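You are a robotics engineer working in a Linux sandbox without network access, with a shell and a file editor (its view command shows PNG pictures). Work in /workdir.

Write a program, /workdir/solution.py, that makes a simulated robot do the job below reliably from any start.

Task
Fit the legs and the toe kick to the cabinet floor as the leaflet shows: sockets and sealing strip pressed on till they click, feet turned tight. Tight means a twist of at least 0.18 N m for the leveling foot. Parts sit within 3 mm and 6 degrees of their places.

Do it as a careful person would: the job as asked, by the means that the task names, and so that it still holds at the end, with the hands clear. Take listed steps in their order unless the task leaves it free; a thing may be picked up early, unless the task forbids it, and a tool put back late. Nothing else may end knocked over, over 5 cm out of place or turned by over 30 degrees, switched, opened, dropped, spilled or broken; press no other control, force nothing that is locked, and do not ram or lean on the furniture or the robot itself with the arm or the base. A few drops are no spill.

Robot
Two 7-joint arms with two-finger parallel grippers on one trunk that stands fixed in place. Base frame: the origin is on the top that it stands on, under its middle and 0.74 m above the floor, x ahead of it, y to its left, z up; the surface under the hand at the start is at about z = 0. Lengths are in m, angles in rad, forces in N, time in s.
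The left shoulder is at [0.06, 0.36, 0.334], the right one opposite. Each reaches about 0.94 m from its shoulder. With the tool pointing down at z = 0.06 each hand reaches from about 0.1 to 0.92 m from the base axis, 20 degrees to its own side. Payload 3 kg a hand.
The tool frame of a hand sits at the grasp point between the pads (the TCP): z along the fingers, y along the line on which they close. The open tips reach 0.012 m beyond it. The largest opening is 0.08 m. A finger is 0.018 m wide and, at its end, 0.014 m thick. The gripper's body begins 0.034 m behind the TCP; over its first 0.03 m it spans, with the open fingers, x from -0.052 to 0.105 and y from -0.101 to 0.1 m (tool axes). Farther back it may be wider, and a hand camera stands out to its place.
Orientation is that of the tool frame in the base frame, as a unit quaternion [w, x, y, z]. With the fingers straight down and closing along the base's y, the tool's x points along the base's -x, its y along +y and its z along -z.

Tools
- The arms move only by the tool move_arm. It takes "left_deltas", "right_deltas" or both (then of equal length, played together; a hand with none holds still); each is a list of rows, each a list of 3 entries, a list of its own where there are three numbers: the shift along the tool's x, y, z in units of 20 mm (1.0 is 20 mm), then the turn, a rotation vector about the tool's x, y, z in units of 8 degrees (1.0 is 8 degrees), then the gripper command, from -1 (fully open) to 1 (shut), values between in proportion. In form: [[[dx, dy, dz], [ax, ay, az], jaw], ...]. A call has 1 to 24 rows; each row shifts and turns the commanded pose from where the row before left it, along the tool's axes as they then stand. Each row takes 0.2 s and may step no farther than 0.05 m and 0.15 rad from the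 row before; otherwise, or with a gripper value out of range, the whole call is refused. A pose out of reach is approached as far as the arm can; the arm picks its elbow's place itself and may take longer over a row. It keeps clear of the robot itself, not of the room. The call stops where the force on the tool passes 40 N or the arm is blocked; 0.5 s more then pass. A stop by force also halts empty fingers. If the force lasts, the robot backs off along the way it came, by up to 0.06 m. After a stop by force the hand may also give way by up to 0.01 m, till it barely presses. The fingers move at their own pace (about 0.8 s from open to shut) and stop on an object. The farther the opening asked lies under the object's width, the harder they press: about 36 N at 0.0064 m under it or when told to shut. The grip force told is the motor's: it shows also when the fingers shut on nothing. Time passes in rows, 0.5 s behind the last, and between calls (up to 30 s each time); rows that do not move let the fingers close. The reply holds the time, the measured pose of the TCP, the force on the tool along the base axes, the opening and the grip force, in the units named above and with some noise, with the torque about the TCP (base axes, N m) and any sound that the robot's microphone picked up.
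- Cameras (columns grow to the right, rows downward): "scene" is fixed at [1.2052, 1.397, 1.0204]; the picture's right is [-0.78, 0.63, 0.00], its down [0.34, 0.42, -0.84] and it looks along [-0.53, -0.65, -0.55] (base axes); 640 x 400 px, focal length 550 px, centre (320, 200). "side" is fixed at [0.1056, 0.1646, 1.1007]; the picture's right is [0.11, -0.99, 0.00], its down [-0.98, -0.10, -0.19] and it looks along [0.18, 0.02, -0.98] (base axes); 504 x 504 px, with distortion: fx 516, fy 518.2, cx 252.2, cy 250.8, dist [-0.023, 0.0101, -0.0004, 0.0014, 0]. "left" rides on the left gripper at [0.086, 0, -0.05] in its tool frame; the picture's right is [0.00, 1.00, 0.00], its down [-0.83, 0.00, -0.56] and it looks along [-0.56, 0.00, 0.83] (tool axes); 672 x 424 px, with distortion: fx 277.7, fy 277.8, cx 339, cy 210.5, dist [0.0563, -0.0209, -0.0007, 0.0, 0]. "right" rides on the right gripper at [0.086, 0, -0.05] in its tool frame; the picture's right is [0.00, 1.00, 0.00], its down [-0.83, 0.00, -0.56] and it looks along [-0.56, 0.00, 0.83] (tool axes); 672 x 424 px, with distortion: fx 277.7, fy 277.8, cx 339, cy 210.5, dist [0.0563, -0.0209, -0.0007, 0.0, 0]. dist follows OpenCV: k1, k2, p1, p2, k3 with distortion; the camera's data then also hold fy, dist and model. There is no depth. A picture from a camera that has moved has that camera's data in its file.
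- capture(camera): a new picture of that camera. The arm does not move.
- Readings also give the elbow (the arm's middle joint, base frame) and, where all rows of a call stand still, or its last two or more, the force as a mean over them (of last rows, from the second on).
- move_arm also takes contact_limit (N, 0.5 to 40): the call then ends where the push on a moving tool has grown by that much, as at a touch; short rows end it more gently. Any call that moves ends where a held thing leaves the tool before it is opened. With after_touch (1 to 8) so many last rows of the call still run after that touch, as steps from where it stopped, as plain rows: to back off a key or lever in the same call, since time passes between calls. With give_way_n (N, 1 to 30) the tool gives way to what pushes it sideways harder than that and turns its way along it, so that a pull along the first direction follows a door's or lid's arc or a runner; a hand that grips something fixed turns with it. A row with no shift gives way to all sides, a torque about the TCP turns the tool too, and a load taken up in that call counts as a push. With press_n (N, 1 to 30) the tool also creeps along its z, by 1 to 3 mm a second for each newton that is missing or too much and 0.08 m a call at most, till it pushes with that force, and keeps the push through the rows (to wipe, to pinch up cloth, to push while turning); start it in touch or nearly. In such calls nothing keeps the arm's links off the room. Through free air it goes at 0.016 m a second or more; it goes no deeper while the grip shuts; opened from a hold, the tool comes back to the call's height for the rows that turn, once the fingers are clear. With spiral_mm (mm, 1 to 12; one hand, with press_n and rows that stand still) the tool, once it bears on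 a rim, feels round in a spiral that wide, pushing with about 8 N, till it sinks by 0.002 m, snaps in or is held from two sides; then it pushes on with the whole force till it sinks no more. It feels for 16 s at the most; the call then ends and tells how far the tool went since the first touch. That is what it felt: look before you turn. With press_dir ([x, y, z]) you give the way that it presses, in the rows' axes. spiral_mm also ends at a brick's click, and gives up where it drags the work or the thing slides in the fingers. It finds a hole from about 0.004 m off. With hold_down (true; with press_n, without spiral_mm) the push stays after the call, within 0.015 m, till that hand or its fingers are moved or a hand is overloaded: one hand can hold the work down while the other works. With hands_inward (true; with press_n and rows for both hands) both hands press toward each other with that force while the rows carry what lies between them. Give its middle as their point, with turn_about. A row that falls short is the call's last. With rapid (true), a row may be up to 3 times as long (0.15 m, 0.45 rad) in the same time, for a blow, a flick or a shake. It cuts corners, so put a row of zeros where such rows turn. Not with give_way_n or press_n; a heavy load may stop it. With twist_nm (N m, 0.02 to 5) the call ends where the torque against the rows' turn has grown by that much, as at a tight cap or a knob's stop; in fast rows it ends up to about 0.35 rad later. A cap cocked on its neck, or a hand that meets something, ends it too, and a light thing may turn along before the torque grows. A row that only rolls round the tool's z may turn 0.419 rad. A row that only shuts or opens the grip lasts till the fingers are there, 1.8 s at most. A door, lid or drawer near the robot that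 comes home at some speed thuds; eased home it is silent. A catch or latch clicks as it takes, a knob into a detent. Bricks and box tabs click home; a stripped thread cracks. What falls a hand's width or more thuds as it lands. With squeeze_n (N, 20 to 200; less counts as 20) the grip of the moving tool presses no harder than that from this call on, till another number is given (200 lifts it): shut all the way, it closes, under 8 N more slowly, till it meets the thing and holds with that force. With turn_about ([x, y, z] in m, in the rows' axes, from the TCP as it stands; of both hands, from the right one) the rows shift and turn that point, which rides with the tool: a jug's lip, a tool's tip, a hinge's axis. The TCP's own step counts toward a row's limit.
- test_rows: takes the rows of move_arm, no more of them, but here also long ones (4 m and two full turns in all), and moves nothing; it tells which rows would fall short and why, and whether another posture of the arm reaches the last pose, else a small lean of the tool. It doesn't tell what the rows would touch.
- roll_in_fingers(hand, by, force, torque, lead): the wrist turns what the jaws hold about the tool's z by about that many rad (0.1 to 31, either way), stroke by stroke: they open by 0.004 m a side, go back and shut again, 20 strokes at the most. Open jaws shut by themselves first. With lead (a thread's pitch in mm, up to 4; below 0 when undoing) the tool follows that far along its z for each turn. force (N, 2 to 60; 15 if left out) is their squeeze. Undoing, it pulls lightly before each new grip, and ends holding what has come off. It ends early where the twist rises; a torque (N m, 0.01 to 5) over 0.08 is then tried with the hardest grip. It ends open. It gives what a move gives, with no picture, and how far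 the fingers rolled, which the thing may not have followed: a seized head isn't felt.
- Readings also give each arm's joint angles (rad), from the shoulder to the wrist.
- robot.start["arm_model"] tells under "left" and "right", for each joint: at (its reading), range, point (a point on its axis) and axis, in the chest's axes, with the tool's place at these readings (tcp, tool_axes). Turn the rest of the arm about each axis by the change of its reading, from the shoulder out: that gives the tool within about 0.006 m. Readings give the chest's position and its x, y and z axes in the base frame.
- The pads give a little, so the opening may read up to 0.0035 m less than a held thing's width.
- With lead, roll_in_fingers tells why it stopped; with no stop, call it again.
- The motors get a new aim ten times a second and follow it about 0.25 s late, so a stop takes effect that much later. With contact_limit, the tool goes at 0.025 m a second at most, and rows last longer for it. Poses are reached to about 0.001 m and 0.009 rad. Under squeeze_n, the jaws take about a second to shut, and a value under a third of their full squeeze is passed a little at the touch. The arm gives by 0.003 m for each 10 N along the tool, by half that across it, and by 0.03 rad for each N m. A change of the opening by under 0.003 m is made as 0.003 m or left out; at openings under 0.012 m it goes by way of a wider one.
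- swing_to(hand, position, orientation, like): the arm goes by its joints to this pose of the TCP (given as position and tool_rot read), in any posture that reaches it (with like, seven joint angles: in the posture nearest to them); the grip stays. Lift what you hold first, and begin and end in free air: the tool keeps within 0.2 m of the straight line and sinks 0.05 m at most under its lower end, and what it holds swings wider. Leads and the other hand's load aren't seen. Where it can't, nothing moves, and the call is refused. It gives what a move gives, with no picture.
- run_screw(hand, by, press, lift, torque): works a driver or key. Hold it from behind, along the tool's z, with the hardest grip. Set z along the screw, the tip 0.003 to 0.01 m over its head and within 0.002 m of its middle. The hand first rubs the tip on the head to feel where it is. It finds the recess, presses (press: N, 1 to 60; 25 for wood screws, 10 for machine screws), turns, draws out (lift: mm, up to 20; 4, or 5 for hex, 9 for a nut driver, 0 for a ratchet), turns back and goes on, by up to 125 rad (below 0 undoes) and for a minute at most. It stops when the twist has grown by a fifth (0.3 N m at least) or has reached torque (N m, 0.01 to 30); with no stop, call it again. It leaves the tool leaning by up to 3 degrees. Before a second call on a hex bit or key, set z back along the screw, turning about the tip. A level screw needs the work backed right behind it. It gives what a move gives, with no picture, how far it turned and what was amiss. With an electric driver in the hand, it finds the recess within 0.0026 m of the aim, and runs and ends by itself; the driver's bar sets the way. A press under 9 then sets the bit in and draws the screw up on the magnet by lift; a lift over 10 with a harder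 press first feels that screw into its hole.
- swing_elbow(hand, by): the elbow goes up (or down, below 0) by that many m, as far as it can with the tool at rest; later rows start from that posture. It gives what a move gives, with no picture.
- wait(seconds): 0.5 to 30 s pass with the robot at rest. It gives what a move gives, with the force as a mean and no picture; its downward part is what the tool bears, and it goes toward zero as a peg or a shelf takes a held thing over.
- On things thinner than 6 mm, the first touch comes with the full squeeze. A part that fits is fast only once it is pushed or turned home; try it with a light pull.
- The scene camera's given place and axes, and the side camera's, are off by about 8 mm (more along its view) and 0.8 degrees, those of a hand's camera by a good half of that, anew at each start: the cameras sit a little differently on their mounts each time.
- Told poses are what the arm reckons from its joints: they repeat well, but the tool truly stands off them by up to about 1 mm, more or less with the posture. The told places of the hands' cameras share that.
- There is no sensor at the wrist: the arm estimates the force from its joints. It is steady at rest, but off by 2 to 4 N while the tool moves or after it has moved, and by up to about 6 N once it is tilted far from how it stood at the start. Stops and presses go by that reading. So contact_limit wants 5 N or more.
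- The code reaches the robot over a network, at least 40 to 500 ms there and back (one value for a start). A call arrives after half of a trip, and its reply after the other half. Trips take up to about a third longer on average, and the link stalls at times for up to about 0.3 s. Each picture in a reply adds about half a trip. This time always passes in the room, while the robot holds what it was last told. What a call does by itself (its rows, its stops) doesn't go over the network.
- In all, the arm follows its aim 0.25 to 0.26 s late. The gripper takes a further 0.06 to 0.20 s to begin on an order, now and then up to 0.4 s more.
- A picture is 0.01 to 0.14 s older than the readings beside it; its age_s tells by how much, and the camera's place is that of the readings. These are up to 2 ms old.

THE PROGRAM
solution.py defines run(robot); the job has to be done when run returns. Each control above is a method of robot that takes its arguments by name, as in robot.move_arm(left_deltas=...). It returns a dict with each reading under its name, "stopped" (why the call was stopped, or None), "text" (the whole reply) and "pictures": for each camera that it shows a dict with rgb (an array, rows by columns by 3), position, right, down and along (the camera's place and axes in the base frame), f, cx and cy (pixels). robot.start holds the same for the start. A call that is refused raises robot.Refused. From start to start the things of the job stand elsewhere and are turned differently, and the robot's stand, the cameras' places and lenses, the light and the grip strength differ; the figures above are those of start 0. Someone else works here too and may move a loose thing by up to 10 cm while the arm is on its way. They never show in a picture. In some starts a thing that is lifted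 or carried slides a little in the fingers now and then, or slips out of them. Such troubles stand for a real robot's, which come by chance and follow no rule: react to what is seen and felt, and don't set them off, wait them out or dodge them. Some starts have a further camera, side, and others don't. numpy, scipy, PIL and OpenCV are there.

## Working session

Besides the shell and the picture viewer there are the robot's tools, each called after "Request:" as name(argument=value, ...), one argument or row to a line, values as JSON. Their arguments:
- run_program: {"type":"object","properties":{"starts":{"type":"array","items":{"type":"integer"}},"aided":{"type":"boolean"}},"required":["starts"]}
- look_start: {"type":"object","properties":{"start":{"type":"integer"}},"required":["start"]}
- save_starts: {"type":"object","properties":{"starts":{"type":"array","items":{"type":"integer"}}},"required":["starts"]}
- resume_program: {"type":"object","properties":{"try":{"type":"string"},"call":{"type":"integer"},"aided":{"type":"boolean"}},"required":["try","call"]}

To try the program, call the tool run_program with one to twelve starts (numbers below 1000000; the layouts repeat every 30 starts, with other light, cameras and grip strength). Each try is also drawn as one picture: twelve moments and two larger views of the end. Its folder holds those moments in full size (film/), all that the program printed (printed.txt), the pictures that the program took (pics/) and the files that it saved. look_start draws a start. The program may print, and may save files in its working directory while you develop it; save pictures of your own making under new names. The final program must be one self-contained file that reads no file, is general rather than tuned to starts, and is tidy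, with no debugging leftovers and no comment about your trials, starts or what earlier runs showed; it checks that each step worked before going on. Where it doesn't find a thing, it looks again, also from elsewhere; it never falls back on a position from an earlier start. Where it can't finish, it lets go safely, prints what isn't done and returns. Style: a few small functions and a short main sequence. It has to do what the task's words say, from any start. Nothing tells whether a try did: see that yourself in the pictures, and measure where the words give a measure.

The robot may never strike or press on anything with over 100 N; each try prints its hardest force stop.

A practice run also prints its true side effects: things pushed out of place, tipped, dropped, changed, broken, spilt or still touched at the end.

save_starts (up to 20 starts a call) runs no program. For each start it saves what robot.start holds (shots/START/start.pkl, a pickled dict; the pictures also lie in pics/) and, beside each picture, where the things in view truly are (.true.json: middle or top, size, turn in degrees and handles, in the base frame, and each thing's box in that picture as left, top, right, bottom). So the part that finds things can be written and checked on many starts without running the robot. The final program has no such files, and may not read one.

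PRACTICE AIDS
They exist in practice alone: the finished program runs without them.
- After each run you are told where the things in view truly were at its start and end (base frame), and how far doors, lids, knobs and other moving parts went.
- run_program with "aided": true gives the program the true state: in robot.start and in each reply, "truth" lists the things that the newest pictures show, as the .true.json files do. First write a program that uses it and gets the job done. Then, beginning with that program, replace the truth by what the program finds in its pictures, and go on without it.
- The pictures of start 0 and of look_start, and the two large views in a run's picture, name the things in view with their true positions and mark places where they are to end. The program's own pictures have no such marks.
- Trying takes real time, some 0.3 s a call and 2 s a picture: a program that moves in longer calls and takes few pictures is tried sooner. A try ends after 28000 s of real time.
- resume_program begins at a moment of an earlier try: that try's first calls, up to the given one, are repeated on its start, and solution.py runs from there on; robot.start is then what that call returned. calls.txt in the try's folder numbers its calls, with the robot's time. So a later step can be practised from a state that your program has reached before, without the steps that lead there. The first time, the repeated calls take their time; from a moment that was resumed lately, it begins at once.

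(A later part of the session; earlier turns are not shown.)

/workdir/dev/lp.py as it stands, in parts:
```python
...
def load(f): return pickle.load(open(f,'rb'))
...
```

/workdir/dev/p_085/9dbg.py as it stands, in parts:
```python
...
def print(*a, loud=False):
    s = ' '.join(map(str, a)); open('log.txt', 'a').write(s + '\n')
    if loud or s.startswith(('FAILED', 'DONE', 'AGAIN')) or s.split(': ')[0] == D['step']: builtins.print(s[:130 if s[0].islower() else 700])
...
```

Request:
run_program(
  starts=[100,101,102,103,104,105,106,107,108,109,110,111],
)

```text
start 100: the program ran to its end; ended at 1774 s after 986 calls; force stops 1, the hardest at 43 N; side effects: none; picture: runs/085_start100/film.png
truly, at the start (base frame, m): leg tube middle [0.26, 0.54, 0.038], turned 0.0 degrees; leg tube middle [0.325, 0.54, 0.038], turned 0.0 degrees; leg tube middle [0.39, 0.54, 0.038], turned 0.0 degrees; leg tube middle [0.455, 0.54, 0.038], turned 0.0 degrees; toe kick clip middle [0.208, 0.632, 0.012], turned -89.0 degrees; toe kick clip middle [0.394, 0.596, 0.012], turned -92.0 degrees; toe kick middle [0.38, -0.146, 0.046], turned -180.0 degrees; vent grille middle [0.502, 0.611, 0.025], turned -14.0 degrees; leg socket middle [0.26, 0.46, 0.023], turned 0.0 degrees; leveling foot middle [0.255, -0.06, 0.022], turned 0.0 degrees; leg socket middle [0.325, 0.46, 0.023], turned 0.0 degrees; leveling foot middle [0.332, -0.06, 0.022], turned 0.0 degrees; leg socket middle [0.39, 0.46, 0.023], turned 0.0 degrees; leveling foot middle [0.409, -0.06, 0.022], turned 0.0 degrees; leg socket middle [0.455, 0.46, 0.023], turned 0.0 degrees; leveling foot middle [0.486, -0.06, 0.022], turned 0.0 degrees
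truly, at the end (base frame, m): leg tube middle [0.263, 0.295, 0.061], turned 58.0 degrees; leg tube middle [0.423, 0.295, 0.061], turned 127.0 degrees; leg tube middle [0.263, 0.095, 0.061], turned 41.0 degrees; leg tube middle [0.422, 0.095, 0.061], turned -83.0 degrees; toe kick clip middle [0.432, 0.295, 0.057], turned -89.0 degrees; toe kick clip middle [0.432, 0.095, 0.057], turned -89.0 degrees; toe kick middle [0.462, 0.196, 0.064], turned -90.0 degrees; vent grille middle [0.466, 0.197, 0.084], turned 90.0 degrees; leg socket middle [0.263, 0.295, 0.026], turned -69.0 degrees; leveling foot middle [0.263, 0.295, 0.1], turned 133.0 degrees; leg socket middle [0.423, 0.295, 0.026], turned 44.0 degrees; leveling foot middle [0.423, 0.294, 0.1], turned -76.0 degrees; leg socket middle [0.263, 0.095, 0.026], turned -23.0 degrees; leveling foot middle [0.263, 0.095, 0.1], turned 93.0 degrees; leg socket middle [0.423, 0.095, 0.026], turned 96.0 degrees; leveling foot middle [0.422, 0.095, 0.1], turned 82.0 degrees
fit_grille: the left arm stopped: stopped (left hand): the held thing left the tool; the commanded pose is now the measured one
fit_grille: the left arm stopped: stopped (left hand): the force on the tool passed its limit at 43 N (the readings are from after the stop); the commanded pose is now the measured one
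fit_grille: the left arm finds no way
fit_grille: the left arm finds no way
fit_grille: the left arm finds no way
fit_grille: the grille is in the other hand
All parts are fitted.

start 101: the program ran to its end; ended at 1561 s after 881 calls; force stops 0; side effects: none; picture: runs/085_start101/film.png
truly, at the start (base frame, m): leg tube middle [0.26, 0.54, 0.038], turned 0.0 degrees; leg tube middle [0.325, 0.54, 0.038], turned 0.0 degrees; leg tube middle [0.39, 0.54, 0.038], turned 0.0 degrees; leg tube middle [0.455, 0.54, 0.038], turned 0.0 degrees; toe kick clip middle [0.307, 0.627, 0.012], turned -102.0 degrees; toe kick clip middle [0.5, 0.6, 0.012], turned -62.0 degrees; toe kick middle [0.38, -0.146, 0.046], turned -180.0 degrees; vent grille middle [0.617, 0.571, 0.025], turned -27.0 degrees; leg socket middle [0.26, 0.46, 0.023], turned 0.0 degrees; leveling foot middle [0.255, -0.06, 0.022], turned 0.0 degrees; leg socket middle [0.325, 0.46, 0.023], turned 0.0 degrees; leveling foot middle [0.332, -0.06, 0.022], turned 0.0 degrees; leg socket middle [0.39, 0.46, 0.023], turned 0.0 degrees; leveling foot middle [0.409, -0.06, 0.022], turned 0.0 degrees; leg socket middle [0.455, 0.46, 0.023], turned 0.0 degrees; leveling foot middle [0.486, -0.06, 0.022], turned 0.0 degrees
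truly, at the end (base frame, m): leg tube middle [0.263, 0.295, 0.061], turned 28.0 degrees; leg tube middle [0.422, 0.296, 0.061], turned 138.0 degrees; leg tube middle [0.263, 0.095, 0.06], turned 12.0 degrees; leg tube middle [0.423, 0.095, 0.061], turned 89.0 degrees; toe kick clip middle [0.431, 0.295, 0.057], turned -90.0 degrees; toe kick clip middle [0.432, 0.095, 0.057], turned -89.0 degrees; toe kick middle [0.462, 0.194, 0.064], turned -90.0 degrees; vent grille middle [0.466, 0.195, 0.084], turned -90.0 degrees; leg socket middle [0.263, 0.295, 0.026], turned -68.0 degrees; leveling foot middle [0.263, 0.295, 0.1], turned 103.0 degrees; leg socket middle [0.423, 0.295, 0.026], turned 44.0 degrees; leveling foot middle [0.422, 0.296, 0.1], turned -72.0 degrees; leg socket middle [0.263, 0.095, 0.026], turned -76.0 degrees; leveling foot middle [0.263, 0.095, 0.1], turned 110.0 degrees; leg socket middle [0.423, 0.095, 0.026], turned -151.0 degrees; leveling foot middle [0.422, 0.095, 0.1], turned 44.0 degrees
fit_socket: the socket is not in the fingers as it should be
fit_socket: the socket is not in the fingers as it should be
fit_socket: the socket is not in the fingers as it should be
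fit_socket: the socket is not in the fingers as it should be
fit_socket: the socket is not in the fingers as it should be
fit_clip: the left arm stopped: stopped (left hand): the held thing left the tool; the commanded pose is now the measured one
fit_kick: the right arm stopped: stopped in row 4 (right hand): the held thing left the tool; the commanded pose is now the measured one
All parts are fitted.

start 102: the program ran to its end; ended at 1297 s after 807 calls; force stops 0; side effects: none; picture: runs/085_start102/film.png
truly, at the start (base frame, m): leg tube middle [0.26, 0.54, 0.038], turned 0.0 degrees; leg tube middle [0.325, 0.54, 0.038], turned 0.0 degrees; leg tube middle [0.39, 0.54, 0.038], turned 0.0 degrees; leg tube middle [0.455, 0.54, 0.038], turned 0.0 degrees; toe kick clip middle [0.253, 0.617, 0.012], turned -74.0 degrees; toe kick clip middle [0.4, 0.619, 0.012], turned -102.0 degrees; toe kick middle [0.38, -0.146, 0.046], turned -180.0 degrees; vent grille middle [0.545, 0.616, 0.025], turned -11.0 degrees; leg socket middle [0.26, 0.46, 0.023], turned 0.0 degrees; leveling foot middle [0.255, -0.06, 0.022], turned 0.0 degrees; leg socket middle [0.325, 0.46, 0.023], turned 0.0 degrees; leveling foot middle [0.332, -0.06, 0.022], turned 0.0 degrees; leg socket middle [0.39, 0.46, 0.023], turned 0.0 degrees; leveling foot middle [0.409, -0.06, 0.022], turned 0.0 degrees; leg socket middle [0.455, 0.46, 0.023], turned 0.0 degrees; leveling foot middle [0.486, -0.06, 0.022], turned 0.0 degrees
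truly, at the end (base frame, m): leg tube middle [0.263, 0.295, 0.061], turned 28.0 degrees; leg tube middle [0.423, 0.295, 0.061], turned -85.0 degrees; leg tube middle [0.263, 0.095, 0.061], turned 19.0 degrees; leg tube middle [0.423, 0.095, 0.061], turned 62.0 degrees; toe kick clip middle [0.432, 0.295, 0.057], turned -88.0 degrees; toe kick clip middle [0.432, 0.096, 0.057], turned -89.0 degrees; toe kick middle [0.462, 0.195, 0.064], turned -90.0 degrees; vent grille middle [0.466, 0.195, 0.084], turned -90.0 degrees; leg socket middle [0.263, 0.295, 0.026], turned -68.0 degrees; leveling foot middle [0.263, 0.295, 0.1], turned 103.0 degrees; leg socket middle [0.423, 0.295, 0.026], turned 44.0 degrees; leveling foot middle [0.423, 0.295, 0.1], turned -77.0 degrees; leg socket middle [0.263, 0.095, 0.026], turned -31.0 degrees; leveling foot middle [0.263, 0.095, 0.1], turned 101.0 degrees; leg socket middle [0.423, 0.095, 0.026], turned -61.0 degrees; leveling foot middle [0.423, 0.095, 0.1], turned 107.0 degrees
All parts are fitted.

start 103: the program ran to its end; ended at 2170 s after 1154 calls; force stops 5, the hardest at 49 N; side effects: none; picture: runs/085_start103/film.png
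truly, at the start (base frame, m): leg tube middle [0.26, 0.54, 0.038], turned 0.0 degrees; leg tube middle [0.325, 0.54, 0.038], turned 0.0 degrees; leg tube middle [0.39, 0.54, 0.038], turned 0.0 degrees; leg tube middle [0.455, 0.54, 0.038], turned 0.0 degrees; toe kick clip middle [0.216, 0.631, 0.012], turned -98.0 degrees; toe kick clip middle [0.427, 0.603, 0.012], turned -116.0 degrees; toe kick middle [0.38, -0.146, 0.046], turned -180.0 degrees; vent grille middle [0.58, 0.571, 0.025], turned 26.0 degrees; leg socket middle [0.26, 0.46, 0.023], turned 0.0 degrees; leveling foot middle [0.255, -0.06, 0.022], turned 0.0 degrees; leg socket middle [0.325, 0.46, 0.023], turned 0.0 degrees; leveling foot middle [0.332, -0.06, 0.022], turned 0.0 degrees; leg socket middle [0.39, 0.46, 0.023], turned 0.0 degrees; leveling foot middle [0.409, -0.06, 0.022], turned 0.0 degrees; leg socket middle [0.455, 0.46, 0.023], turned 0.0 degrees; leveling foot middle [0.486, -0.06, 0.022], turned 0.0 degrees
truly, at the end (base frame, m): leg tube middle [0.263, 0.295, 0.061], turned 43.0 degrees; leg tube middle [0.423, 0.295, 0.06], turned -83.0 degrees; leg tube middle [0.208, 0.139, 0.035], turned -137.0 degrees; leg tube middle [0.422, 0.095, 0.061], turned 37.0 degrees; toe kick clip middle [0.432, 0.295, 0.057], turned -90.0 degrees; toe kick clip middle [0.432, 0.095, 0.057], turned -90.0 degrees; toe kick middle [0.462, 0.196, 0.064], turned -90.0 degrees; vent grille middle [0.466, 0.195, 0.084], turned -90.0 degrees; leg socket middle [0.263, 0.295, 0.026], turned -68.0 degrees; leveling foot middle [0.263, 0.295, 0.1], turned 119.0 degrees; leg socket middle [0.423, 0.295, 0.026], turned 44.0 degrees; leveling foot middle [0.423, 0.295, 0.1], turned -83.0 degrees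; leg socket middle [0.237, 0.117, 0.041], turned -143.0 degrees; leveling foot middle [0.178, 0.162, 0.029], turned 40.0 degrees; leg socket middle [0.423, 0.095, 0.026], turned -38.0 degrees; leveling foot middle [0.422, 0.095, 0.1], turned 103.0 degrees
fit_kick: the toe kick did not go down
fit_strip: the right arm stopped: stopped (right hand): the held thing left the tool; the commanded pose is now the measured one
fit_strip: the right arm stopped: stopped in row 16 (right hand): the force on the tool passed its limit at 49 N (the readings are from after the stop); the commanded pose is now the measured one
fit_strip: the right arm stopped: stopped in row 17 (right hand): the force on the tool passed its limit at 41 N (the readings are from after the stop); the commanded pose is now the measured one
fit_strip: the right arm stopped: stopped in row 17 (right hand): the force on the tool passed its limit at 42 N (the readings are from after the stop); the commanded pose is now the measured one
fit_strip: the right arm stopped: stopped in row 15 (right hand): the force on the tool passed its limit at 40 N (the readings are from after the stop); the commanded pose is now the measured one
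fit_strip: the right arm stopped: stopped in row 15 (right hand): the force on the tool passed its limit at 43 N (the readings are from after the stop); the commanded pose is now the measured one
fit_strip: the left arm stopped: stopped in row 1 (left hand): the arm was blocked (forearm on something outside); the commanded pose is now the measured one
fit_strip: the left arm stopped: stopped in row 1 (left hand): the arm was blocked (forearm on something outside); the commanded pose is now the measured one
fit_strip: the left arm stopped: stopped in row 1 (left hand): the arm was blocked (forearm on something outside); the commanded pose is now the measured one
fit_strip: the left arm finds no way
Not done: fit_strip, centre_kick

start 104: the program ran to its end; ended at 1523 s after 826 calls; force stops 0; side effects: none; picture: runs/085_start104/film.png
truly, at the start (base frame, m): leg tube middle [0.26, 0.54, 0.038], turned 0.0 degrees; leg tube middle [0.325, 0.54, 0.038], turned 0.0 degrees; leg tube middle [0.39, 0.54, 0.038], turned 0.0 degrees; leg tube middle [0.455, 0.54, 0.038], turned 0.0 degrees; toe kick clip middle [0.265, 0.615, 0.012], turned -84.0 degrees; toe kick clip middle [0.341, 0.626, 0.012], turned -79.0 degrees; toe kick middle [0.38, -0.146, 0.046], turned -180.0 degrees; vent grille middle [0.591, 0.566, 0.025], turned 22.0 degrees; leg socket middle [0.26, 0.46, 0.023], turned 0.0 degrees; leveling foot middle [0.255, -0.06, 0.022], turned 0.0 degrees; leg socket middle [0.325, 0.46, 0.023], turned 0.0 degrees; leveling foot middle [0.332, -0.06, 0.022], turned 0.0 degrees; leg socket middle [0.39, 0.46, 0.023], turned 0.0 degrees; leveling foot middle [0.409, -0.06, 0.022], turned 0.0 degrees; leg socket middle [0.455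, 0.46, 0.023], turned 0.0 degrees; leveling foot middle [0.486, -0.06, 0.022], turned 0.0 degrees
truly, at the end (base frame, m): leg tube middle [0.263, 0.295, 0.061], turned 28.0 degrees; leg tube middle [0.423, 0.295, 0.061], turned 64.0 degrees; leg tube middle [0.263, 0.095, 0.061], turned -172.0 degrees; leg tube middle [0.423, 0.095, 0.061], turned 35.0 degrees; toe kick clip middle [0.432, 0.295, 0.057], turned -89.0 degrees; toe kick clip middle [0.432, 0.095, 0.057], turned -89.0 degrees; toe kick middle [0.462, 0.195, 0.064], turned -90.0 degrees; vent grille middle [0.466, 0.194, 0.084], turned -90.0 degrees; leg socket middle [0.263, 0.295, 0.026], turned -68.0 degrees; leveling foot middle [0.263, 0.295, 0.1], turned 103.0 degrees; leg socket middle [0.423, 0.295, 0.026], turned 44.0 degrees; leveling foot middle [0.423, 0.295, 0.1], turned -140.0 degrees; leg socket middle [0.263, 0.095, 0.026], turned 30.0 degrees; leveling foot middle [0.263, 0.095, 0.1], turned 97.0 degrees; leg socket middle [0.423, 0.095, 0.026], turned -172.0 degrees; leveling foot middle [0.423, 0.095, 0.1], turned 103.0 degrees
All parts are fitted.

start 105: the program ran to its end; ended at 1541 s after 813 calls; force stops 0; side effects: none; picture: runs/085_start105/film.png
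truly, at the start (base frame, m): leg tube middle [0.26, 0.54, 0.038], turned 0.0 degrees; leg tube middle [0.325, 0.54, 0.038], turned 0.0 degrees; leg tube middle [0.39, 0.54, 0.038], turned 0.0 degrees; leg tube middle [0.455, 0.54, 0.038], turned 0.0 degrees; toe kick clip middle [0.316, 0.599, 0.012], turned -75.0 degrees; toe kick clip middle [0.398, 0.605, 0.012], turned -79.0 degrees; toe kick middle [0.38, -0.146, 0.046], turned -180.0 degrees; vent grille middle [0.56, 0.57, 0.025], turned 29.0 degrees; leg socket middle [0.26, 0.46, 0.023], turned 0.0 degrees; leveling foot middle [0.255, -0.06, 0.022], turned 0.0 degrees; leg socket middle [0.325, 0.46, 0.023], turned 0.0 degrees; leveling foot middle [0.332, -0.06, 0.022], turned 0.0 degrees; leg socket middle [0.39, 0.46, 0.023], turned 0.0 degrees; leveling foot middle [0.409, -0.06, 0.022], turned 0.0 degrees; leg socket middle [0.455, 0.46, 0.023], turned 0.0 degrees; leveling foot middle [0.486, -0.06, 0.022], turned 0.0 degrees
truly, at the end (base frame, m): leg tube middle [0.263, 0.295, 0.061], turned 30.0 degrees; leg tube middle [0.423, 0.295, 0.061], turned 118.0 degrees; leg tube middle [0.263, 0.095, 0.061], turned 71.0 degrees; leg tube middle [0.423, 0.095, 0.061], turned 36.0 degrees; toe kick clip middle [0.432, 0.295, 0.057], turned -90.0 degrees; toe kick clip middle [0.432, 0.095, 0.057], turned -90.0 degrees; toe kick middle [0.462, 0.194, 0.064], turned -90.0 degrees; vent grille middle [0.465, 0.194, 0.084], turned -90.0 degrees; leg socket middle [0.263, 0.295, 0.026], turned -69.0 degrees; leveling foot middle [0.263, 0.295, 0.1], turned 105.0 degrees; leg socket middle [0.423, 0.295, 0.026], turned 44.0 degrees; leveling foot middle [0.423, 0.295, 0.1], turned -85.0 degrees;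 leg socket middle [0.263, 0.095, 0.026], turned -31.0 degrees; leveling foot middle [0.263, 0.095, 0.1], turned 123.0 degrees; leg socket middle [0.423, 0.095, 0.026], turned -166.0 degrees; leveling foot middle [0.422, 0.095, 0.1], turned 96.0 degrees
All parts are fitted.

start 106: the program ran to its end; ended at 1501 s after 793 calls; force stops 0; side effects: none; picture: runs/085_start106/film.png
truly, at the start (base frame, m): leg tube middle [0.26, 0.54, 0.038], turned 0.0 degrees; leg tube middle [0.325, 0.54, 0.038], turned 0.0 degrees; leg tube middle [0.39, 0.54, 0.038], turned 0.0 degrees; leg tube middle [0.455, 0.54, 0.038], turned 0.0 degrees; toe kick clip middle [0.212, 0.597, 0.012], turned -89.0 degrees; toe kick clip middle [0.498, 0.601, 0.012], turned -83.0 degrees; toe kick middle [0.38, -0.146, 0.046], turned -180.0 degrees; vent grille middle [0.579, 0.537, 0.025], turned 11.0 degrees; leg socket middle [0.26, 0.46, 0.023], turned 0.0 degrees; leveling foot middle [0.255, -0.06, 0.022], turned 0.0 degrees; leg socket middle [0.325, 0.46, 0.023], turned 0.0 degrees; leveling foot middle [0.332, -0.06, 0.022], turned 0.0 degrees; leg socket middle [0.39, 0.46, 0.023], turned 0.0 degrees; leveling foot middle [0.409, -0.06, 0.022], turned 0.0 degrees; leg socket middle [0.455, 0.46, 0.023], turned 0.0 degrees; leveling foot middle [0.486, -0.06, 0.022], turned 0.0 degrees
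truly, at the end (base frame, m): leg tube middle [0.263, 0.295, 0.061], turned 33.0 degrees; leg tube middle [0.423, 0.295, 0.061], turned 108.0 degrees; leg tube middle [0.262, 0.095, 0.061], turned 87.0 degrees; leg tube middle [0.423, 0.095, 0.061], turned 35.0 degrees; toe kick clip middle [0.432, 0.295, 0.057], turned -89.0 degrees; toe kick clip middle [0.432, 0.095, 0.057], turned -90.0 degrees; toe kick middle [0.462, 0.195, 0.064], turned -90.0 degrees; vent grille middle [0.466, 0.195, 0.084], turned -90.0 degrees; leg socket middle [0.263, 0.295, 0.026], turned -68.0 degrees; leveling foot middle [0.263, 0.295, 0.1], turned 108.0 degrees; leg socket middle [0.423, 0.295, 0.026], turned 44.0 degrees; leveling foot middle [0.422, 0.295, 0.1], turned -94.0 degrees; leg socket middle [0.263, 0.095, 0.026], turned -76.0 degrees; leveling foot middle [0.262, 0.095, 0.1], turned 95.0 degrees; leg socket middle [0.423, 0.095, 0.026], turned -166.0 degrees; leveling foot middle [0.422, 0.095, 0.1], turned 102.0 degrees
All parts are fitted.

start 107: the program ran to its end; ended at 1352 s after 819 calls; force stops 0; side effects: none; picture: runs/085_start107/film.png
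truly, at the start (base frame, m): leg tube middle [0.26, 0.54, 0.038], turned 0.0 degrees; leg tube middle [0.325, 0.54, 0.038], turned 0.0 degrees; leg tube middle [0.39, 0.54, 0.038], turned 0.0 degrees; leg tube middle [0.455, 0.54, 0.038], turned 0.0 degrees; toe kick clip middle [0.181, 0.616, 0.012], turned -69.0 degrees; toe kick clip middle [0.333, 0.602, 0.012], turned -100.0 degrees; toe kick middle [0.38, -0.146, 0.046], turned -180.0 degrees; vent grille middle [0.576, 0.602, 0.025], turned -20.0 degrees; leg socket middle [0.26, 0.46, 0.023], turned 0.0 degrees; leveling foot middle [0.255, -0.06, 0.022], turned 0.0 degrees; leg socket middle [0.325, 0.46, 0.023], turned 0.0 degrees; leveling foot middle [0.332, -0.06, 0.022], turned 0.0 degrees; leg socket middle [0.39, 0.46, 0.023], turned 0.0 degrees; leveling foot middle [0.409, -0.06, 0.022], turned 0.0 degrees; leg socket middle [0.455, 0.46, 0.023], turned 0.0 degrees; leveling foot middle [0.486, -0.06, 0.022], turned 0.0 degrees
truly, at the end (base frame, m): leg tube middle [0.263, 0.295, 0.061], turned 57.0 degrees; leg tube middle [0.423, 0.295, 0.06], turned 33.0 degrees; leg tube middle [0.263, 0.095, 0.061], turned 69.0 degrees; leg tube middle [0.423, 0.095, 0.061], turned -60.0 degrees; toe kick clip middle [0.432, 0.295, 0.057], turned -89.0 degrees; toe kick clip middle [0.432, 0.095, 0.057], turned -88.0 degrees; toe kick middle [0.462, 0.196, 0.064], turned -90.0 degrees; vent grille middle [0.466, 0.195, 0.084], turned -90.0 degrees; leg socket middle [0.263, 0.295, 0.026], turned -68.0 degrees; leveling foot middle [0.263, 0.295, 0.1], turned 132.0 degrees; leg socket middle [0.423, 0.295, 0.026], turned 43.0 degrees; leveling foot middle [0.423, 0.295, 0.1], turned -56.0 degrees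; leg socket middle [0.263, 0.095, 0.026], turned -68.0 degrees; leveling foot middle [0.263, 0.095, 0.1], turned 99.0 degrees; leg socket middle [0.423, 0.095, 0.026], turned -166.0 degrees; leveling foot middle [0.422, 0.095, 0.1], turned 105.0 degrees
fit_clip: the left arm stopped: stopped in row 6 (left hand): the force on the tool changed by as much as was asked; the commanded pose now lies on the row's line, as far along as the tool got
All parts are fitted.

start 108: the program ran to its end; ended at 1410 s after 835 calls; force stops 0; side effects: none; picture: runs/085_start108/film.png
truly, at the start (base frame, m): leg tube middle [0.26, 0.54, 0.038], turned 0.0 degrees; leg tube middle [0.325, 0.54, 0.038], turned 0.0 degrees; leg tube middle [0.39, 0.54, 0.038], turned 0.0 degrees; leg tube middle [0.455, 0.54, 0.038], turned 0.0 degrees; toe kick clip middle [0.224, 0.617, 0.012], turned -111.0 degrees; toe kick clip middle [0.417, 0.607, 0.012], turned -71.0 degrees; toe kick middle [0.38, -0.146, 0.046], turned -180.0 degrees; vent grille middle [0.553, 0.628, 0.025], turned -11.0 degrees; leg socket middle [0.26, 0.46, 0.023], turned 0.0 degrees; leveling foot middle [0.255, -0.06, 0.022], turned 0.0 degrees; leg socket middle [0.325, 0.46, 0.023], turned 0.0 degrees; leveling foot middle [0.332, -0.06, 0.022], turned 0.0 degrees; leg socket middle [0.39, 0.46, 0.023], turned 0.0 degrees; leveling foot middle [0.409, -0.06, 0.022], turned 0.0 degrees; leg socket middle [0.455, 0.46, 0.023], turned 0.0 degrees; leveling foot middle [0.486, -0.06, 0.022], turned 0.0 degrees
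truly, at the end (base frame, m): leg tube middle [0.263, 0.295, 0.061], turned 56.0 degrees; leg tube middle [0.423, 0.295, 0.061], turned 140.0 degrees; leg tube middle [0.263, 0.095, 0.06], turned -97.0 degrees; leg tube middle [0.423, 0.095, 0.061], turned 39.0 degrees; toe kick clip middle [0.432, 0.295, 0.057], turned -89.0 degrees; toe kick clip middle [0.432, 0.095, 0.057], turned -90.0 degrees; toe kick middle [0.462, 0.196, 0.064], turned -90.0 degrees; vent grille middle [0.466, 0.196, 0.084], turned -90.0 degrees; leg socket middle [0.263, 0.295, 0.026], turned -69.0 degrees; leveling foot middle [0.263, 0.295, 0.1], turned 134.0 degrees; leg socket middle [0.423, 0.295, 0.026], turned 43.0 degrees; leveling foot middle [0.423, 0.295, 0.1], turned -62.0 degrees; leg socket middle [0.263, 0.095, 0.026], turned 36.0 degrees; leveling foot middle [0.263, 0.095, 0.1], turned 106.0 degrees; leg socket middle [0.423, 0.095, 0.026], turned -113.0 degrees; leveling foot middle [0.422, 0.095, 0.1], turned 84.0 degrees
fit_kick: the right arm stopped: stopped (right hand): the held thing left the tool; the commanded pose is now the measured one
All parts are fitted.

start 109: the program ran to its end; ended at 1504 s after 805 calls; force stops 0; side effects: none; picture: runs/085_start109/film.png
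truly, at the start (base frame, m): leg tube middle [0.26, 0.54, 0.038], turned 0.0 degrees; leg tube middle [0.325, 0.54, 0.038], turned 0.0 degrees; leg tube middle [0.39, 0.54, 0.038], turned 0.0 degrees; leg tube middle [0.455, 0.54, 0.038], turned 0.0 degrees; toe kick clip middle [0.16, 0.543, 0.012], turned -68.0 degrees; toe kick clip middle [0.373, 0.595, 0.012], turned -108.0 degrees; toe kick middle [0.38, -0.146, 0.046], turned -180.0 degrees; vent grille middle [0.571, 0.601, 0.025], turned -7.0 degrees; leg socket middle [0.26, 0.46, 0.023], turned 0.0 degrees; leveling foot middle [0.255, -0.06, 0.022], turned 0.0 degrees; leg socket middle [0.325, 0.46, 0.023], turned 0.0 degrees; leveling foot middle [0.332, -0.06, 0.022], turned 0.0 degrees; leg socket middle [0.39, 0.46, 0.023], turned 0.0 degrees; leveling foot middle [0.409, -0.06, 0.022], turned 0.0 degrees; leg socket middle [0.455, 0.46, 0.023], turned 0.0 degrees; leveling foot middle [0.486, -0.06, 0.022], turned 0.0 degrees
truly, at the end (base frame, m): leg tube middle [0.263, 0.295, 0.061], turned 54.0 degrees; leg tube middle [0.423, 0.295, 0.061], turned -85.0 degrees; leg tube middle [0.263, 0.095, 0.061], turned 62.0 degrees; leg tube middle [0.423, 0.095, 0.061], turned 37.0 degrees; toe kick clip middle [0.432, 0.295, 0.057], turned -90.0 degrees; toe kick clip middle [0.432, 0.095, 0.057], turned -90.0 degrees; toe kick middle [0.462, 0.194, 0.064], turned -90.0 degrees; vent grille middle [0.465, 0.194, 0.084], turned -90.0 degrees; leg socket middle [0.263, 0.295, 0.026], turned -69.0 degrees; leveling foot middle [0.263, 0.295, 0.1], turned 129.0 degrees; leg socket middle [0.423, 0.295, 0.026], turned 43.0 degrees; leveling foot middle [0.423, 0.295, 0.1], turned -62.0 degrees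; leg socket middle [0.263, 0.095, 0.026], turned 73.0 degrees; leveling foot middle [0.263, 0.096, 0.1], turned 121.0 degrees; leg socket middle [0.423, 0.095, 0.026], turned -46.0 degrees; leveling foot middle [0.422, 0.095, 0.1], turned 97.0 degrees
All parts are fitted.

start 110: the program ran to its end; ended at 1934 s after 1078 calls; force stops 0; side effects: none; picture: runs/085_start110/film.png
truly, at the start (base frame, m): leg tube middle [0.26, 0.54, 0.038], turned 0.0 degrees; leg tube middle [0.325, 0.54, 0.038], turned 0.0 degrees; leg tube middle [0.39, 0.54, 0.038], turned 0.0 degrees; leg tube middle [0.455, 0.54, 0.038], turned 0.0 degrees; toe kick clip middle [0.287, 0.597, 0.012], turned -89.0 degrees; toe kick clip middle [0.435, 0.611, 0.012], turned -58.0 degrees; toe kick middle [0.38, -0.146, 0.046], turned -180.0 degrees; vent grille middle [0.566, 0.562, 0.025], turned 33.0 degrees; leg socket middle [0.26, 0.46, 0.023], turned 0.0 degrees; leveling foot middle [0.255, -0.06, 0.022], turned 0.0 degrees; leg socket middle [0.325, 0.46, 0.023], turned 0.0 degrees; leveling foot middle [0.332, -0.06, 0.022], turned 0.0 degrees; leg socket middle [0.39, 0.46, 0.023], turned 0.0 degrees; leveling foot middle [0.409, -0.06, 0.022], turned 0.0 degrees; leg socket middle [0.455, 0.46, 0.023], turned 0.0 degrees; leveling foot middle [0.486, -0.06, 0.022], turned 0.0 degrees
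truly, at the end (base frame, m): leg tube middle [0.263, 0.295, 0.061], turned 43.0 degrees; leg tube middle [0.423, 0.295, 0.061], turned 163.0 degrees; leg tube middle [0.263, 0.095, 0.061], turned 21.0 degrees; leg tube middle [0.423, 0.095, 0.061], turned 68.0 degrees; toe kick clip middle [0.433, 0.296, 0.057], turned -84.0 degrees; toe kick clip middle [0.432, 0.097, 0.057], turned -84.0 degrees; toe kick middle [0.463, 0.2, 0.064], turned -90.0 degrees; vent grille middle [0.467, 0.199, 0.084], turned 90.0 degrees; leg socket middle [0.263, 0.295, 0.026], turned -68.0 degrees; leveling foot middle [0.263, 0.295, 0.1], turned 118.0 degrees; leg socket middle [0.423, 0.295, 0.026], turned 44.0 degrees; leveling foot middle [0.423, 0.295, 0.1], turned -77.0 degrees; leg socket middle [0.263, 0.095, 0.026], turned -76.0 degrees; leveling foot middle [0.263, 0.096, 0.1], turned 119.0 degrees; leg socket middle [0.423, 0.095, 0.026], turned 30.0 degrees; leveling foot middle [0.423, 0.095, 0.1], turned 107.0 degrees
fit_socket: the left arm stopped: stopped (left hand): the held thing left the tool; the commanded pose is now the measured one
fit_kick: the right arm stopped: stopped in row 4 (right hand): the held thing left the tool; the commanded pose is now the measured one
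fit_strip: the sealing strip did not click
fit_strip: the sealing strip did not click
fit_strip: the sealing strip did not click
fit_strip: the sealing strip did not click
fit_strip: the sealing strip did not click
fit_strip: the sealing strip did not click
fit_strip: the sealing strip did not click
fit_strip: the sealing strip did not click
fit_strip: the sealing strip caught on an edge
fit_strip: the sealing strip did not click
Not done: fit_strip, centre_kick

start 111: the program ran to its end; ended at 1390 s after 801 calls; force stops 0; side effects: none; picture: runs/085_start111/film.png
truly, at the start (base frame, m): leg tube middle [0.26, 0.54, 0.038], turned 0.0 degrees; leg tube middle [0.325, 0.54, 0.038], turned 0.0 degrees; leg tube middle [0.39, 0.54, 0.038], turned 0.0 degrees; leg tube middle [0.455, 0.54, 0.038], turned 0.0 degrees; toe kick clip middle [0.243, 0.611, 0.012], turned -116.0 degrees; toe kick clip middle [0.445, 0.616, 0.012], turned -83.0 degrees; toe kick middle [0.38, -0.146, 0.046], turned -180.0 degrees; vent grille middle [0.563, 0.61, 0.025], turned -20.0 degrees; leg socket middle [0.26, 0.46, 0.023], turned 0.0 degrees; leveling foot middle [0.255, -0.06, 0.022], turned 0.0 degrees; leg socket middle [0.325, 0.46, 0.023], turned 0.0 degrees; leveling foot middle [0.332, -0.06, 0.022], turned 0.0 degrees; leg socket middle [0.39, 0.46, 0.023], turned 0.0 degrees; leveling foot middle [0.409, -0.06, 0.022], turned 0.0 degrees; leg socket middle [0.455, 0.46, 0.023], turned 0.0 degrees; leveling foot middle [0.486, -0.06, 0.022], turned 0.0 degrees
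truly, at the end (base frame, m): leg tube middle [0.263, 0.295, 0.061], turned 28.0 degrees; leg tube middle [0.423, 0.295, 0.061], turned 20.0 degrees; leg tube middle [0.263, 0.095, 0.061], turned 79.0 degrees; leg tube middle [0.423, 0.095, 0.061], turned -58.0 degrees; toe kick clip middle [0.432, 0.296, 0.057], turned -88.0 degrees; toe kick clip middle [0.432, 0.096, 0.057], turned -88.0 degrees; toe kick middle [0.462, 0.195, 0.064], turned -90.0 degrees; vent grille middle [0.466, 0.195, 0.084], turned -90.0 degrees; leg socket middle [0.263, 0.295, 0.026], turned -68.0 degrees; leveling foot middle [0.263, 0.295, 0.1], turned 103.0 degrees; leg socket middle [0.423, 0.295, 0.026], turned 44.0 degrees; leveling foot middle [0.423, 0.295, 0.1], turned -86.0 degrees; leg socket middle [0.263, 0.095, 0.026], turned -76.0 degrees; leveling foot middle [0.263, 0.095, 0.1], turned 109.0 degrees; leg socket middle [0.423, 0.095, 0.026], turned 97.0 degrees; leveling foot middle [0.422, 0.095, 0.1], turned 108.0 degrees
All parts are fitted.
```

```bash
cd /workdir/dev; cat sheet.py; cat fin.py; for s in 103 110; do ls ../runs/085_start$s/pics | wc -l; ls ../runs/085_start$s/pics | grep png | tail -45 | tr '\n' ' '; echo; done
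```

```text
import sys,glob,json,cv2,numpy as np
run=sys.argv[1]; lo,hi=int(sys.argv[2]),int(sys.argv[3]); mode=sys.argv[4] if len(sys.argv)>4 else 'all'
calls=[l.split() for l in open(f'/workdir/runs/{run}/calls.txt')]
caps=[int(c[0]) for c in calls if c[3]=='capture']
F=[f for f in sorted(glob.glob(f'/workdir/runs/{run}/pics/*.png')) if not f.split('/')[-1].startswith('000')]
ims=[]
for f,n in zip(F,caps):
    if not lo<=n<=hi: continue
    prev=calls[n-2][3] if n>1 else ''; nxt=calls[n][3] if n<len(calls) else ''; gap=float(calls[n][1])-float(calls[n-1][1]) if n<len(calls) else 0
    if mode=='key' and prev=='swing_to' and nxt=='swing_to' and gap<9: continue
    im=cv2.resize(cv2.imread(f),(252,159),interpolation=cv2.INTER_AREA); j=json.load(open(f[:-3]+'json'))
    cv2.putText(im,'%d %ss %d,%d,%d'%(n,calls[n-1][1][:-2],*(np.array(j['position'])*1000)),(2,12),0,0.42,(0,255,255),1); ims.append(im)
while len(ims)%6: ims.append(np.zeros_like(ims[0]))
cv2.imwrite('/tmp/m.png',np.vstack([np.hstack(ims[i:i+6]) for i in range(0,len(ims),6)])); print(len(ims),len(F),len(caps))
exec(open('/workdir/dev/ly.py').read())
import json
def shots(run):
    calls=[l.split() for l in open(f'/workdir/runs/{run}/calls.txt')]
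    caps=[int(c[0]) for c in calls if c[3]=='capture']
    F=[f for f in sorted(glob.glob(f'/workdir/runs/{run}/pics/*.png')) if not f.split('/')[-1].startswith('000')]
    return dict(zip(caps,F))
def rawpic(f):
    j=json.load(open(f[:-3]+'json')); j['rgb']=cv2.imread(f)[...,::-1].copy()
    eye=Pose(j['position'],Rotation.from_matrix(np.array([j['right'],j['down'],j['along']]).T).as_matrix())
    return j,eye
NOM=Pose((0.086,0,-0.05),Rotation.from_matrix(np.array([[0,1,0],[-0.8266,0,-0.5628],[-0.5628,0,0.8266]]).T).as_matrix())
def finpic(f,mount=NOM,hues=True,op=0.08):
    j,eye=rawpic(f); tool=eye@NOM.inverse()
    p=Picture(j,tool,mount,[Thing(hand(op,False),tool)],None,hues); p.raw=j['rgb']; return p
def calib(run):
    S=shots(run); K=[k for k in S if 'left' in S[k]][:7]; P=[finpic(S[k],hues=False) for k in K]
    f0=Pose((0.342,0.195,0.018))
    def views(n):
        for p in P: p.eye=p.tool@NOM.nudged(n[:6])
        return [(p,f0.nudged([*n[6:8],0,0,0,n[8]])) for p in P]
    n,sh=settle(HOLES,views,9,reaches=(12,12,9,7,5,3,2,1.5)); print('calib',round(sh,2)); return NOM.nudged(n[:6]),views(n)[0][1]
282
839_right.png 843_right.png 845_right.png 847_right.png 849_right.png 851_right.png 866_right.png 868_right.png 870_right.png 872_right.png 886_right.png 888_right.png 890_right.png 893_right.png 895_right.png 897_right.png 900_right.png 902_right.png 904_right.png 906_right.png 920_right.png 922_right.png 924_right.png 927_right.png 929_right.png 931_right.png 934_right.png 936_right.png 938_right.png 940_right.png 954_right.png 956_right.png 958_right.png 961_right.png 963_right.png 965_right.png 968_right.png 970_right.png 972_right.png 974_right.png 989_right.png 991_right.png 993_right.png 996_right.png 998_right.png 
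202
170_left.png 190_left.png 199_left.png 217_left.png 225_left.png 243_left.png 252_left.png 270_left.png 278_left.png 297_left.png 305_left.png 325_left.png 332_left.png 351_left.png 359_left.png 377_left.png 386_left.png 411_left.png 418_left.png 445_right.png 452_right.png 527_right.png 535_right.png 609_right.png 617_right.png 692_right.png 701_right.png 796_right.png 804_right.png 806_right.png 809_right.png 813_right.png 820_right.png 841_right.png 843_right.png 849_left.png 858_left.png 883_right.png 885_right.png 889_right.png 898_right.png 919_right.png 939_right.png 959_right.png 980_right.png 
```

View /workdir/runs/085_start103/film.png

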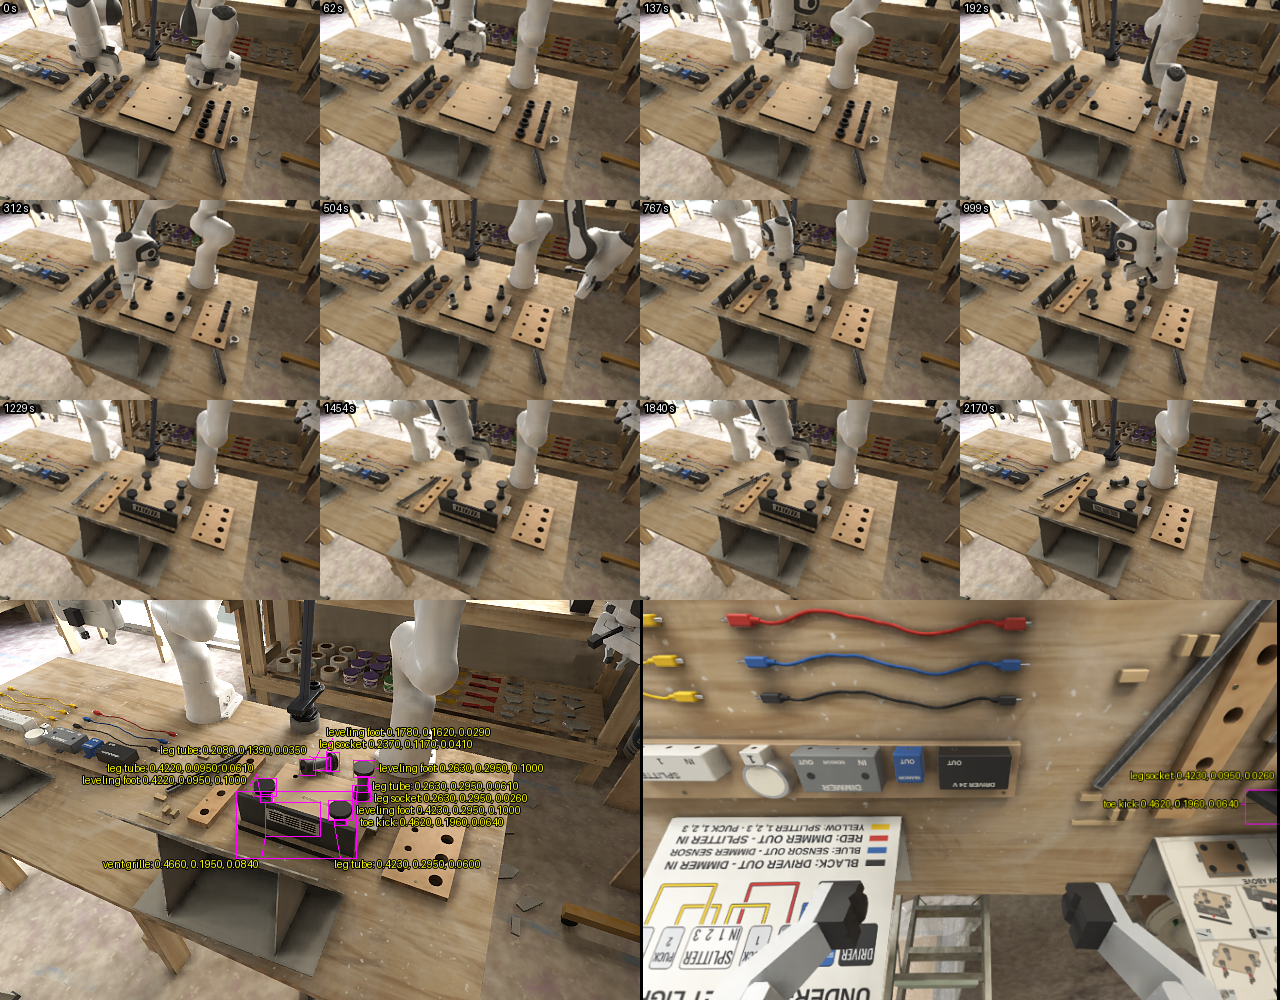

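View /workdir/runs/085_start110/film.png

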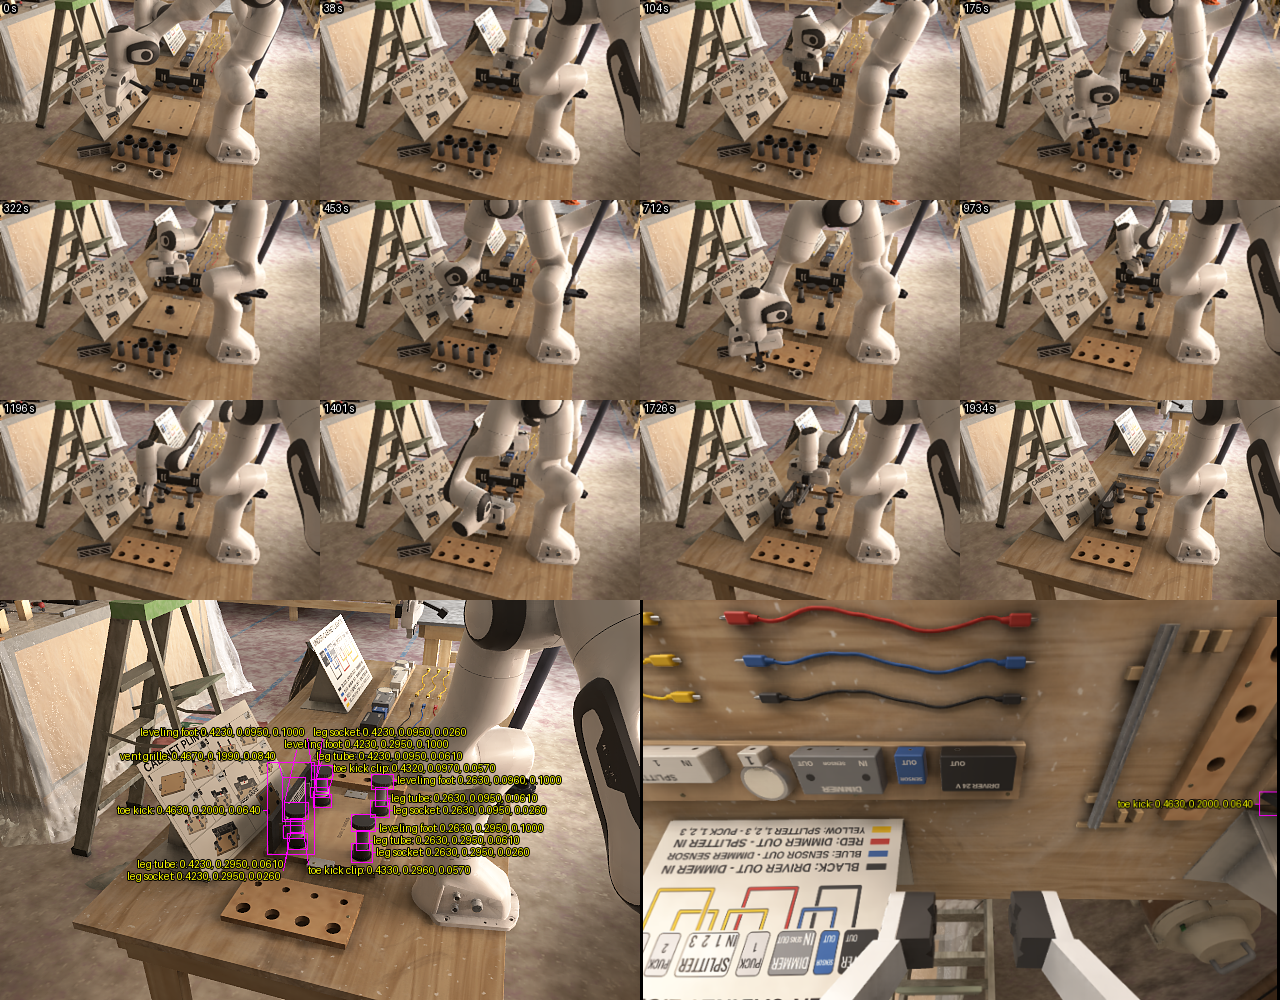

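```bash
cd /workdir/runs/085_start110; python3 - <<'EOF'
import cv2,numpy as np,glob,json
F=sorted(glob.glob('pics/*.png'),key=lambda f:int(f.split('/')[1].split('_')[0]))
F=[f for f in F if int(f.split('/')[1].split('_')[0])>=796]
print([f[5:-4] for f in F])
pick=[f for f in F if int(f.split('/')[1].split('_')[0]) in (820,841,883,885,889,898,919,939)]+F[-1:]
ims=[]
for f in pick:
    im=cv2.imread(f); j=json.load(open(f[:-3]+'json')); cv2.putText(im,f[5:-4]+' %d,%d,%d'%tuple(np.array(j['position'])*1000),(4,18),0,0.6,(0,255,255),1); ims.append(im)
cv2.imwrite('/tmp/a.png',np.vstack([np.hstack(ims[i:i+3]) for i in range(0,9,3)]))
EOF
sed -n 880,925p calls.txt | awk '{printf "%s:%s:%s ",$1,$2,$4}'; cd /workdir/dev; grep -n "STRIP\|KICK" p/1geo.py p/2see.py
```

```text
['796_right', '804_right', '806_right', '809_right', '813_right', '820_right', '841_right', '843_right', '849_left', '858_left', '883_right', '885_right', '889_right', '898_right', '919_right', '939_right', '959_right', '980_right', '1022_right', '1031_right', '1051_right', '1071_right', '1091_right', '1100_right']
880:1685.7:move_arm 881:1686.9:move_arm 882:1687.8:move_arm 883:1688.8:move_arm 884:1689.7:move_arm 885:1690.7:move_arm 886:1691.7:move_arm 887:1692.7:move_arm 888:1693.6:move_arm 889:1694.6:move_arm 890:1695.6:move_arm 891:1696.6:move_arm 892:1697.6:move_arm 893:1698.6:move_arm 894:1700.1:move_arm 895:1702.1:move_arm 896:1703.7:swing_to 897:1704.8:swing_to 898:1706.4:swing_to 899:1706.6:capture 900:1708.2:move_arm 901:1709.4:move_arm 902:1710.4:move_arm 903:1711.3:move_arm 904:1712.3:move_arm 905:1713.5:move_arm 906:1714.5:move_arm 907:1715.4:move_arm 908:1716.4:move_arm 909:1717.4:move_arm 910:1718.4:move_arm 911:1719.3:move_arm 912:1720.3:move_arm 913:1721.3:move_arm 914:1722.9:move_arm 915:1724.8:move_arm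 916:1726.4:swing_to 917:1727.6:swing_to 918:1729.2:swing_to 919:1729.4:capture 920:1731.1:move_arm 921:1732.3:move_arm 922:1733.3:move_arm 923:1734.2:move_arm 924:1735.2:move_arm 925:1736.2:move_arm p/1geo.py:171:KICK_PLACE = upright((0.123, 0, 0), 90)
p/1geo.py:189:KICK = Part("toe kick", [Block((-152.5, 152.5), (-6, 6), (0, 47)), *(Block((65 * side, 152.5 * side), (-6, 6), (47, 92)) for side in (-1, 1))],
p/1geo.py:195:STRIP = Part("sealing strip", [Block((-155, 155), (-8.7, 8.7), (0, 11))], (-2, 0, 2), rest=0.012, likes=(0, 180), yaws=np.arange(-90, 90, 1.5),
p/1geo.py:197:FLAT = KICK, GRILLE, STRIP
p/2see.py:195:    if part is STRIP:
p/2see.py:197:    return channels_first(pose, pictures) if part is KICK else tip_first(pose, pictures) if part is CLIP else pose
```

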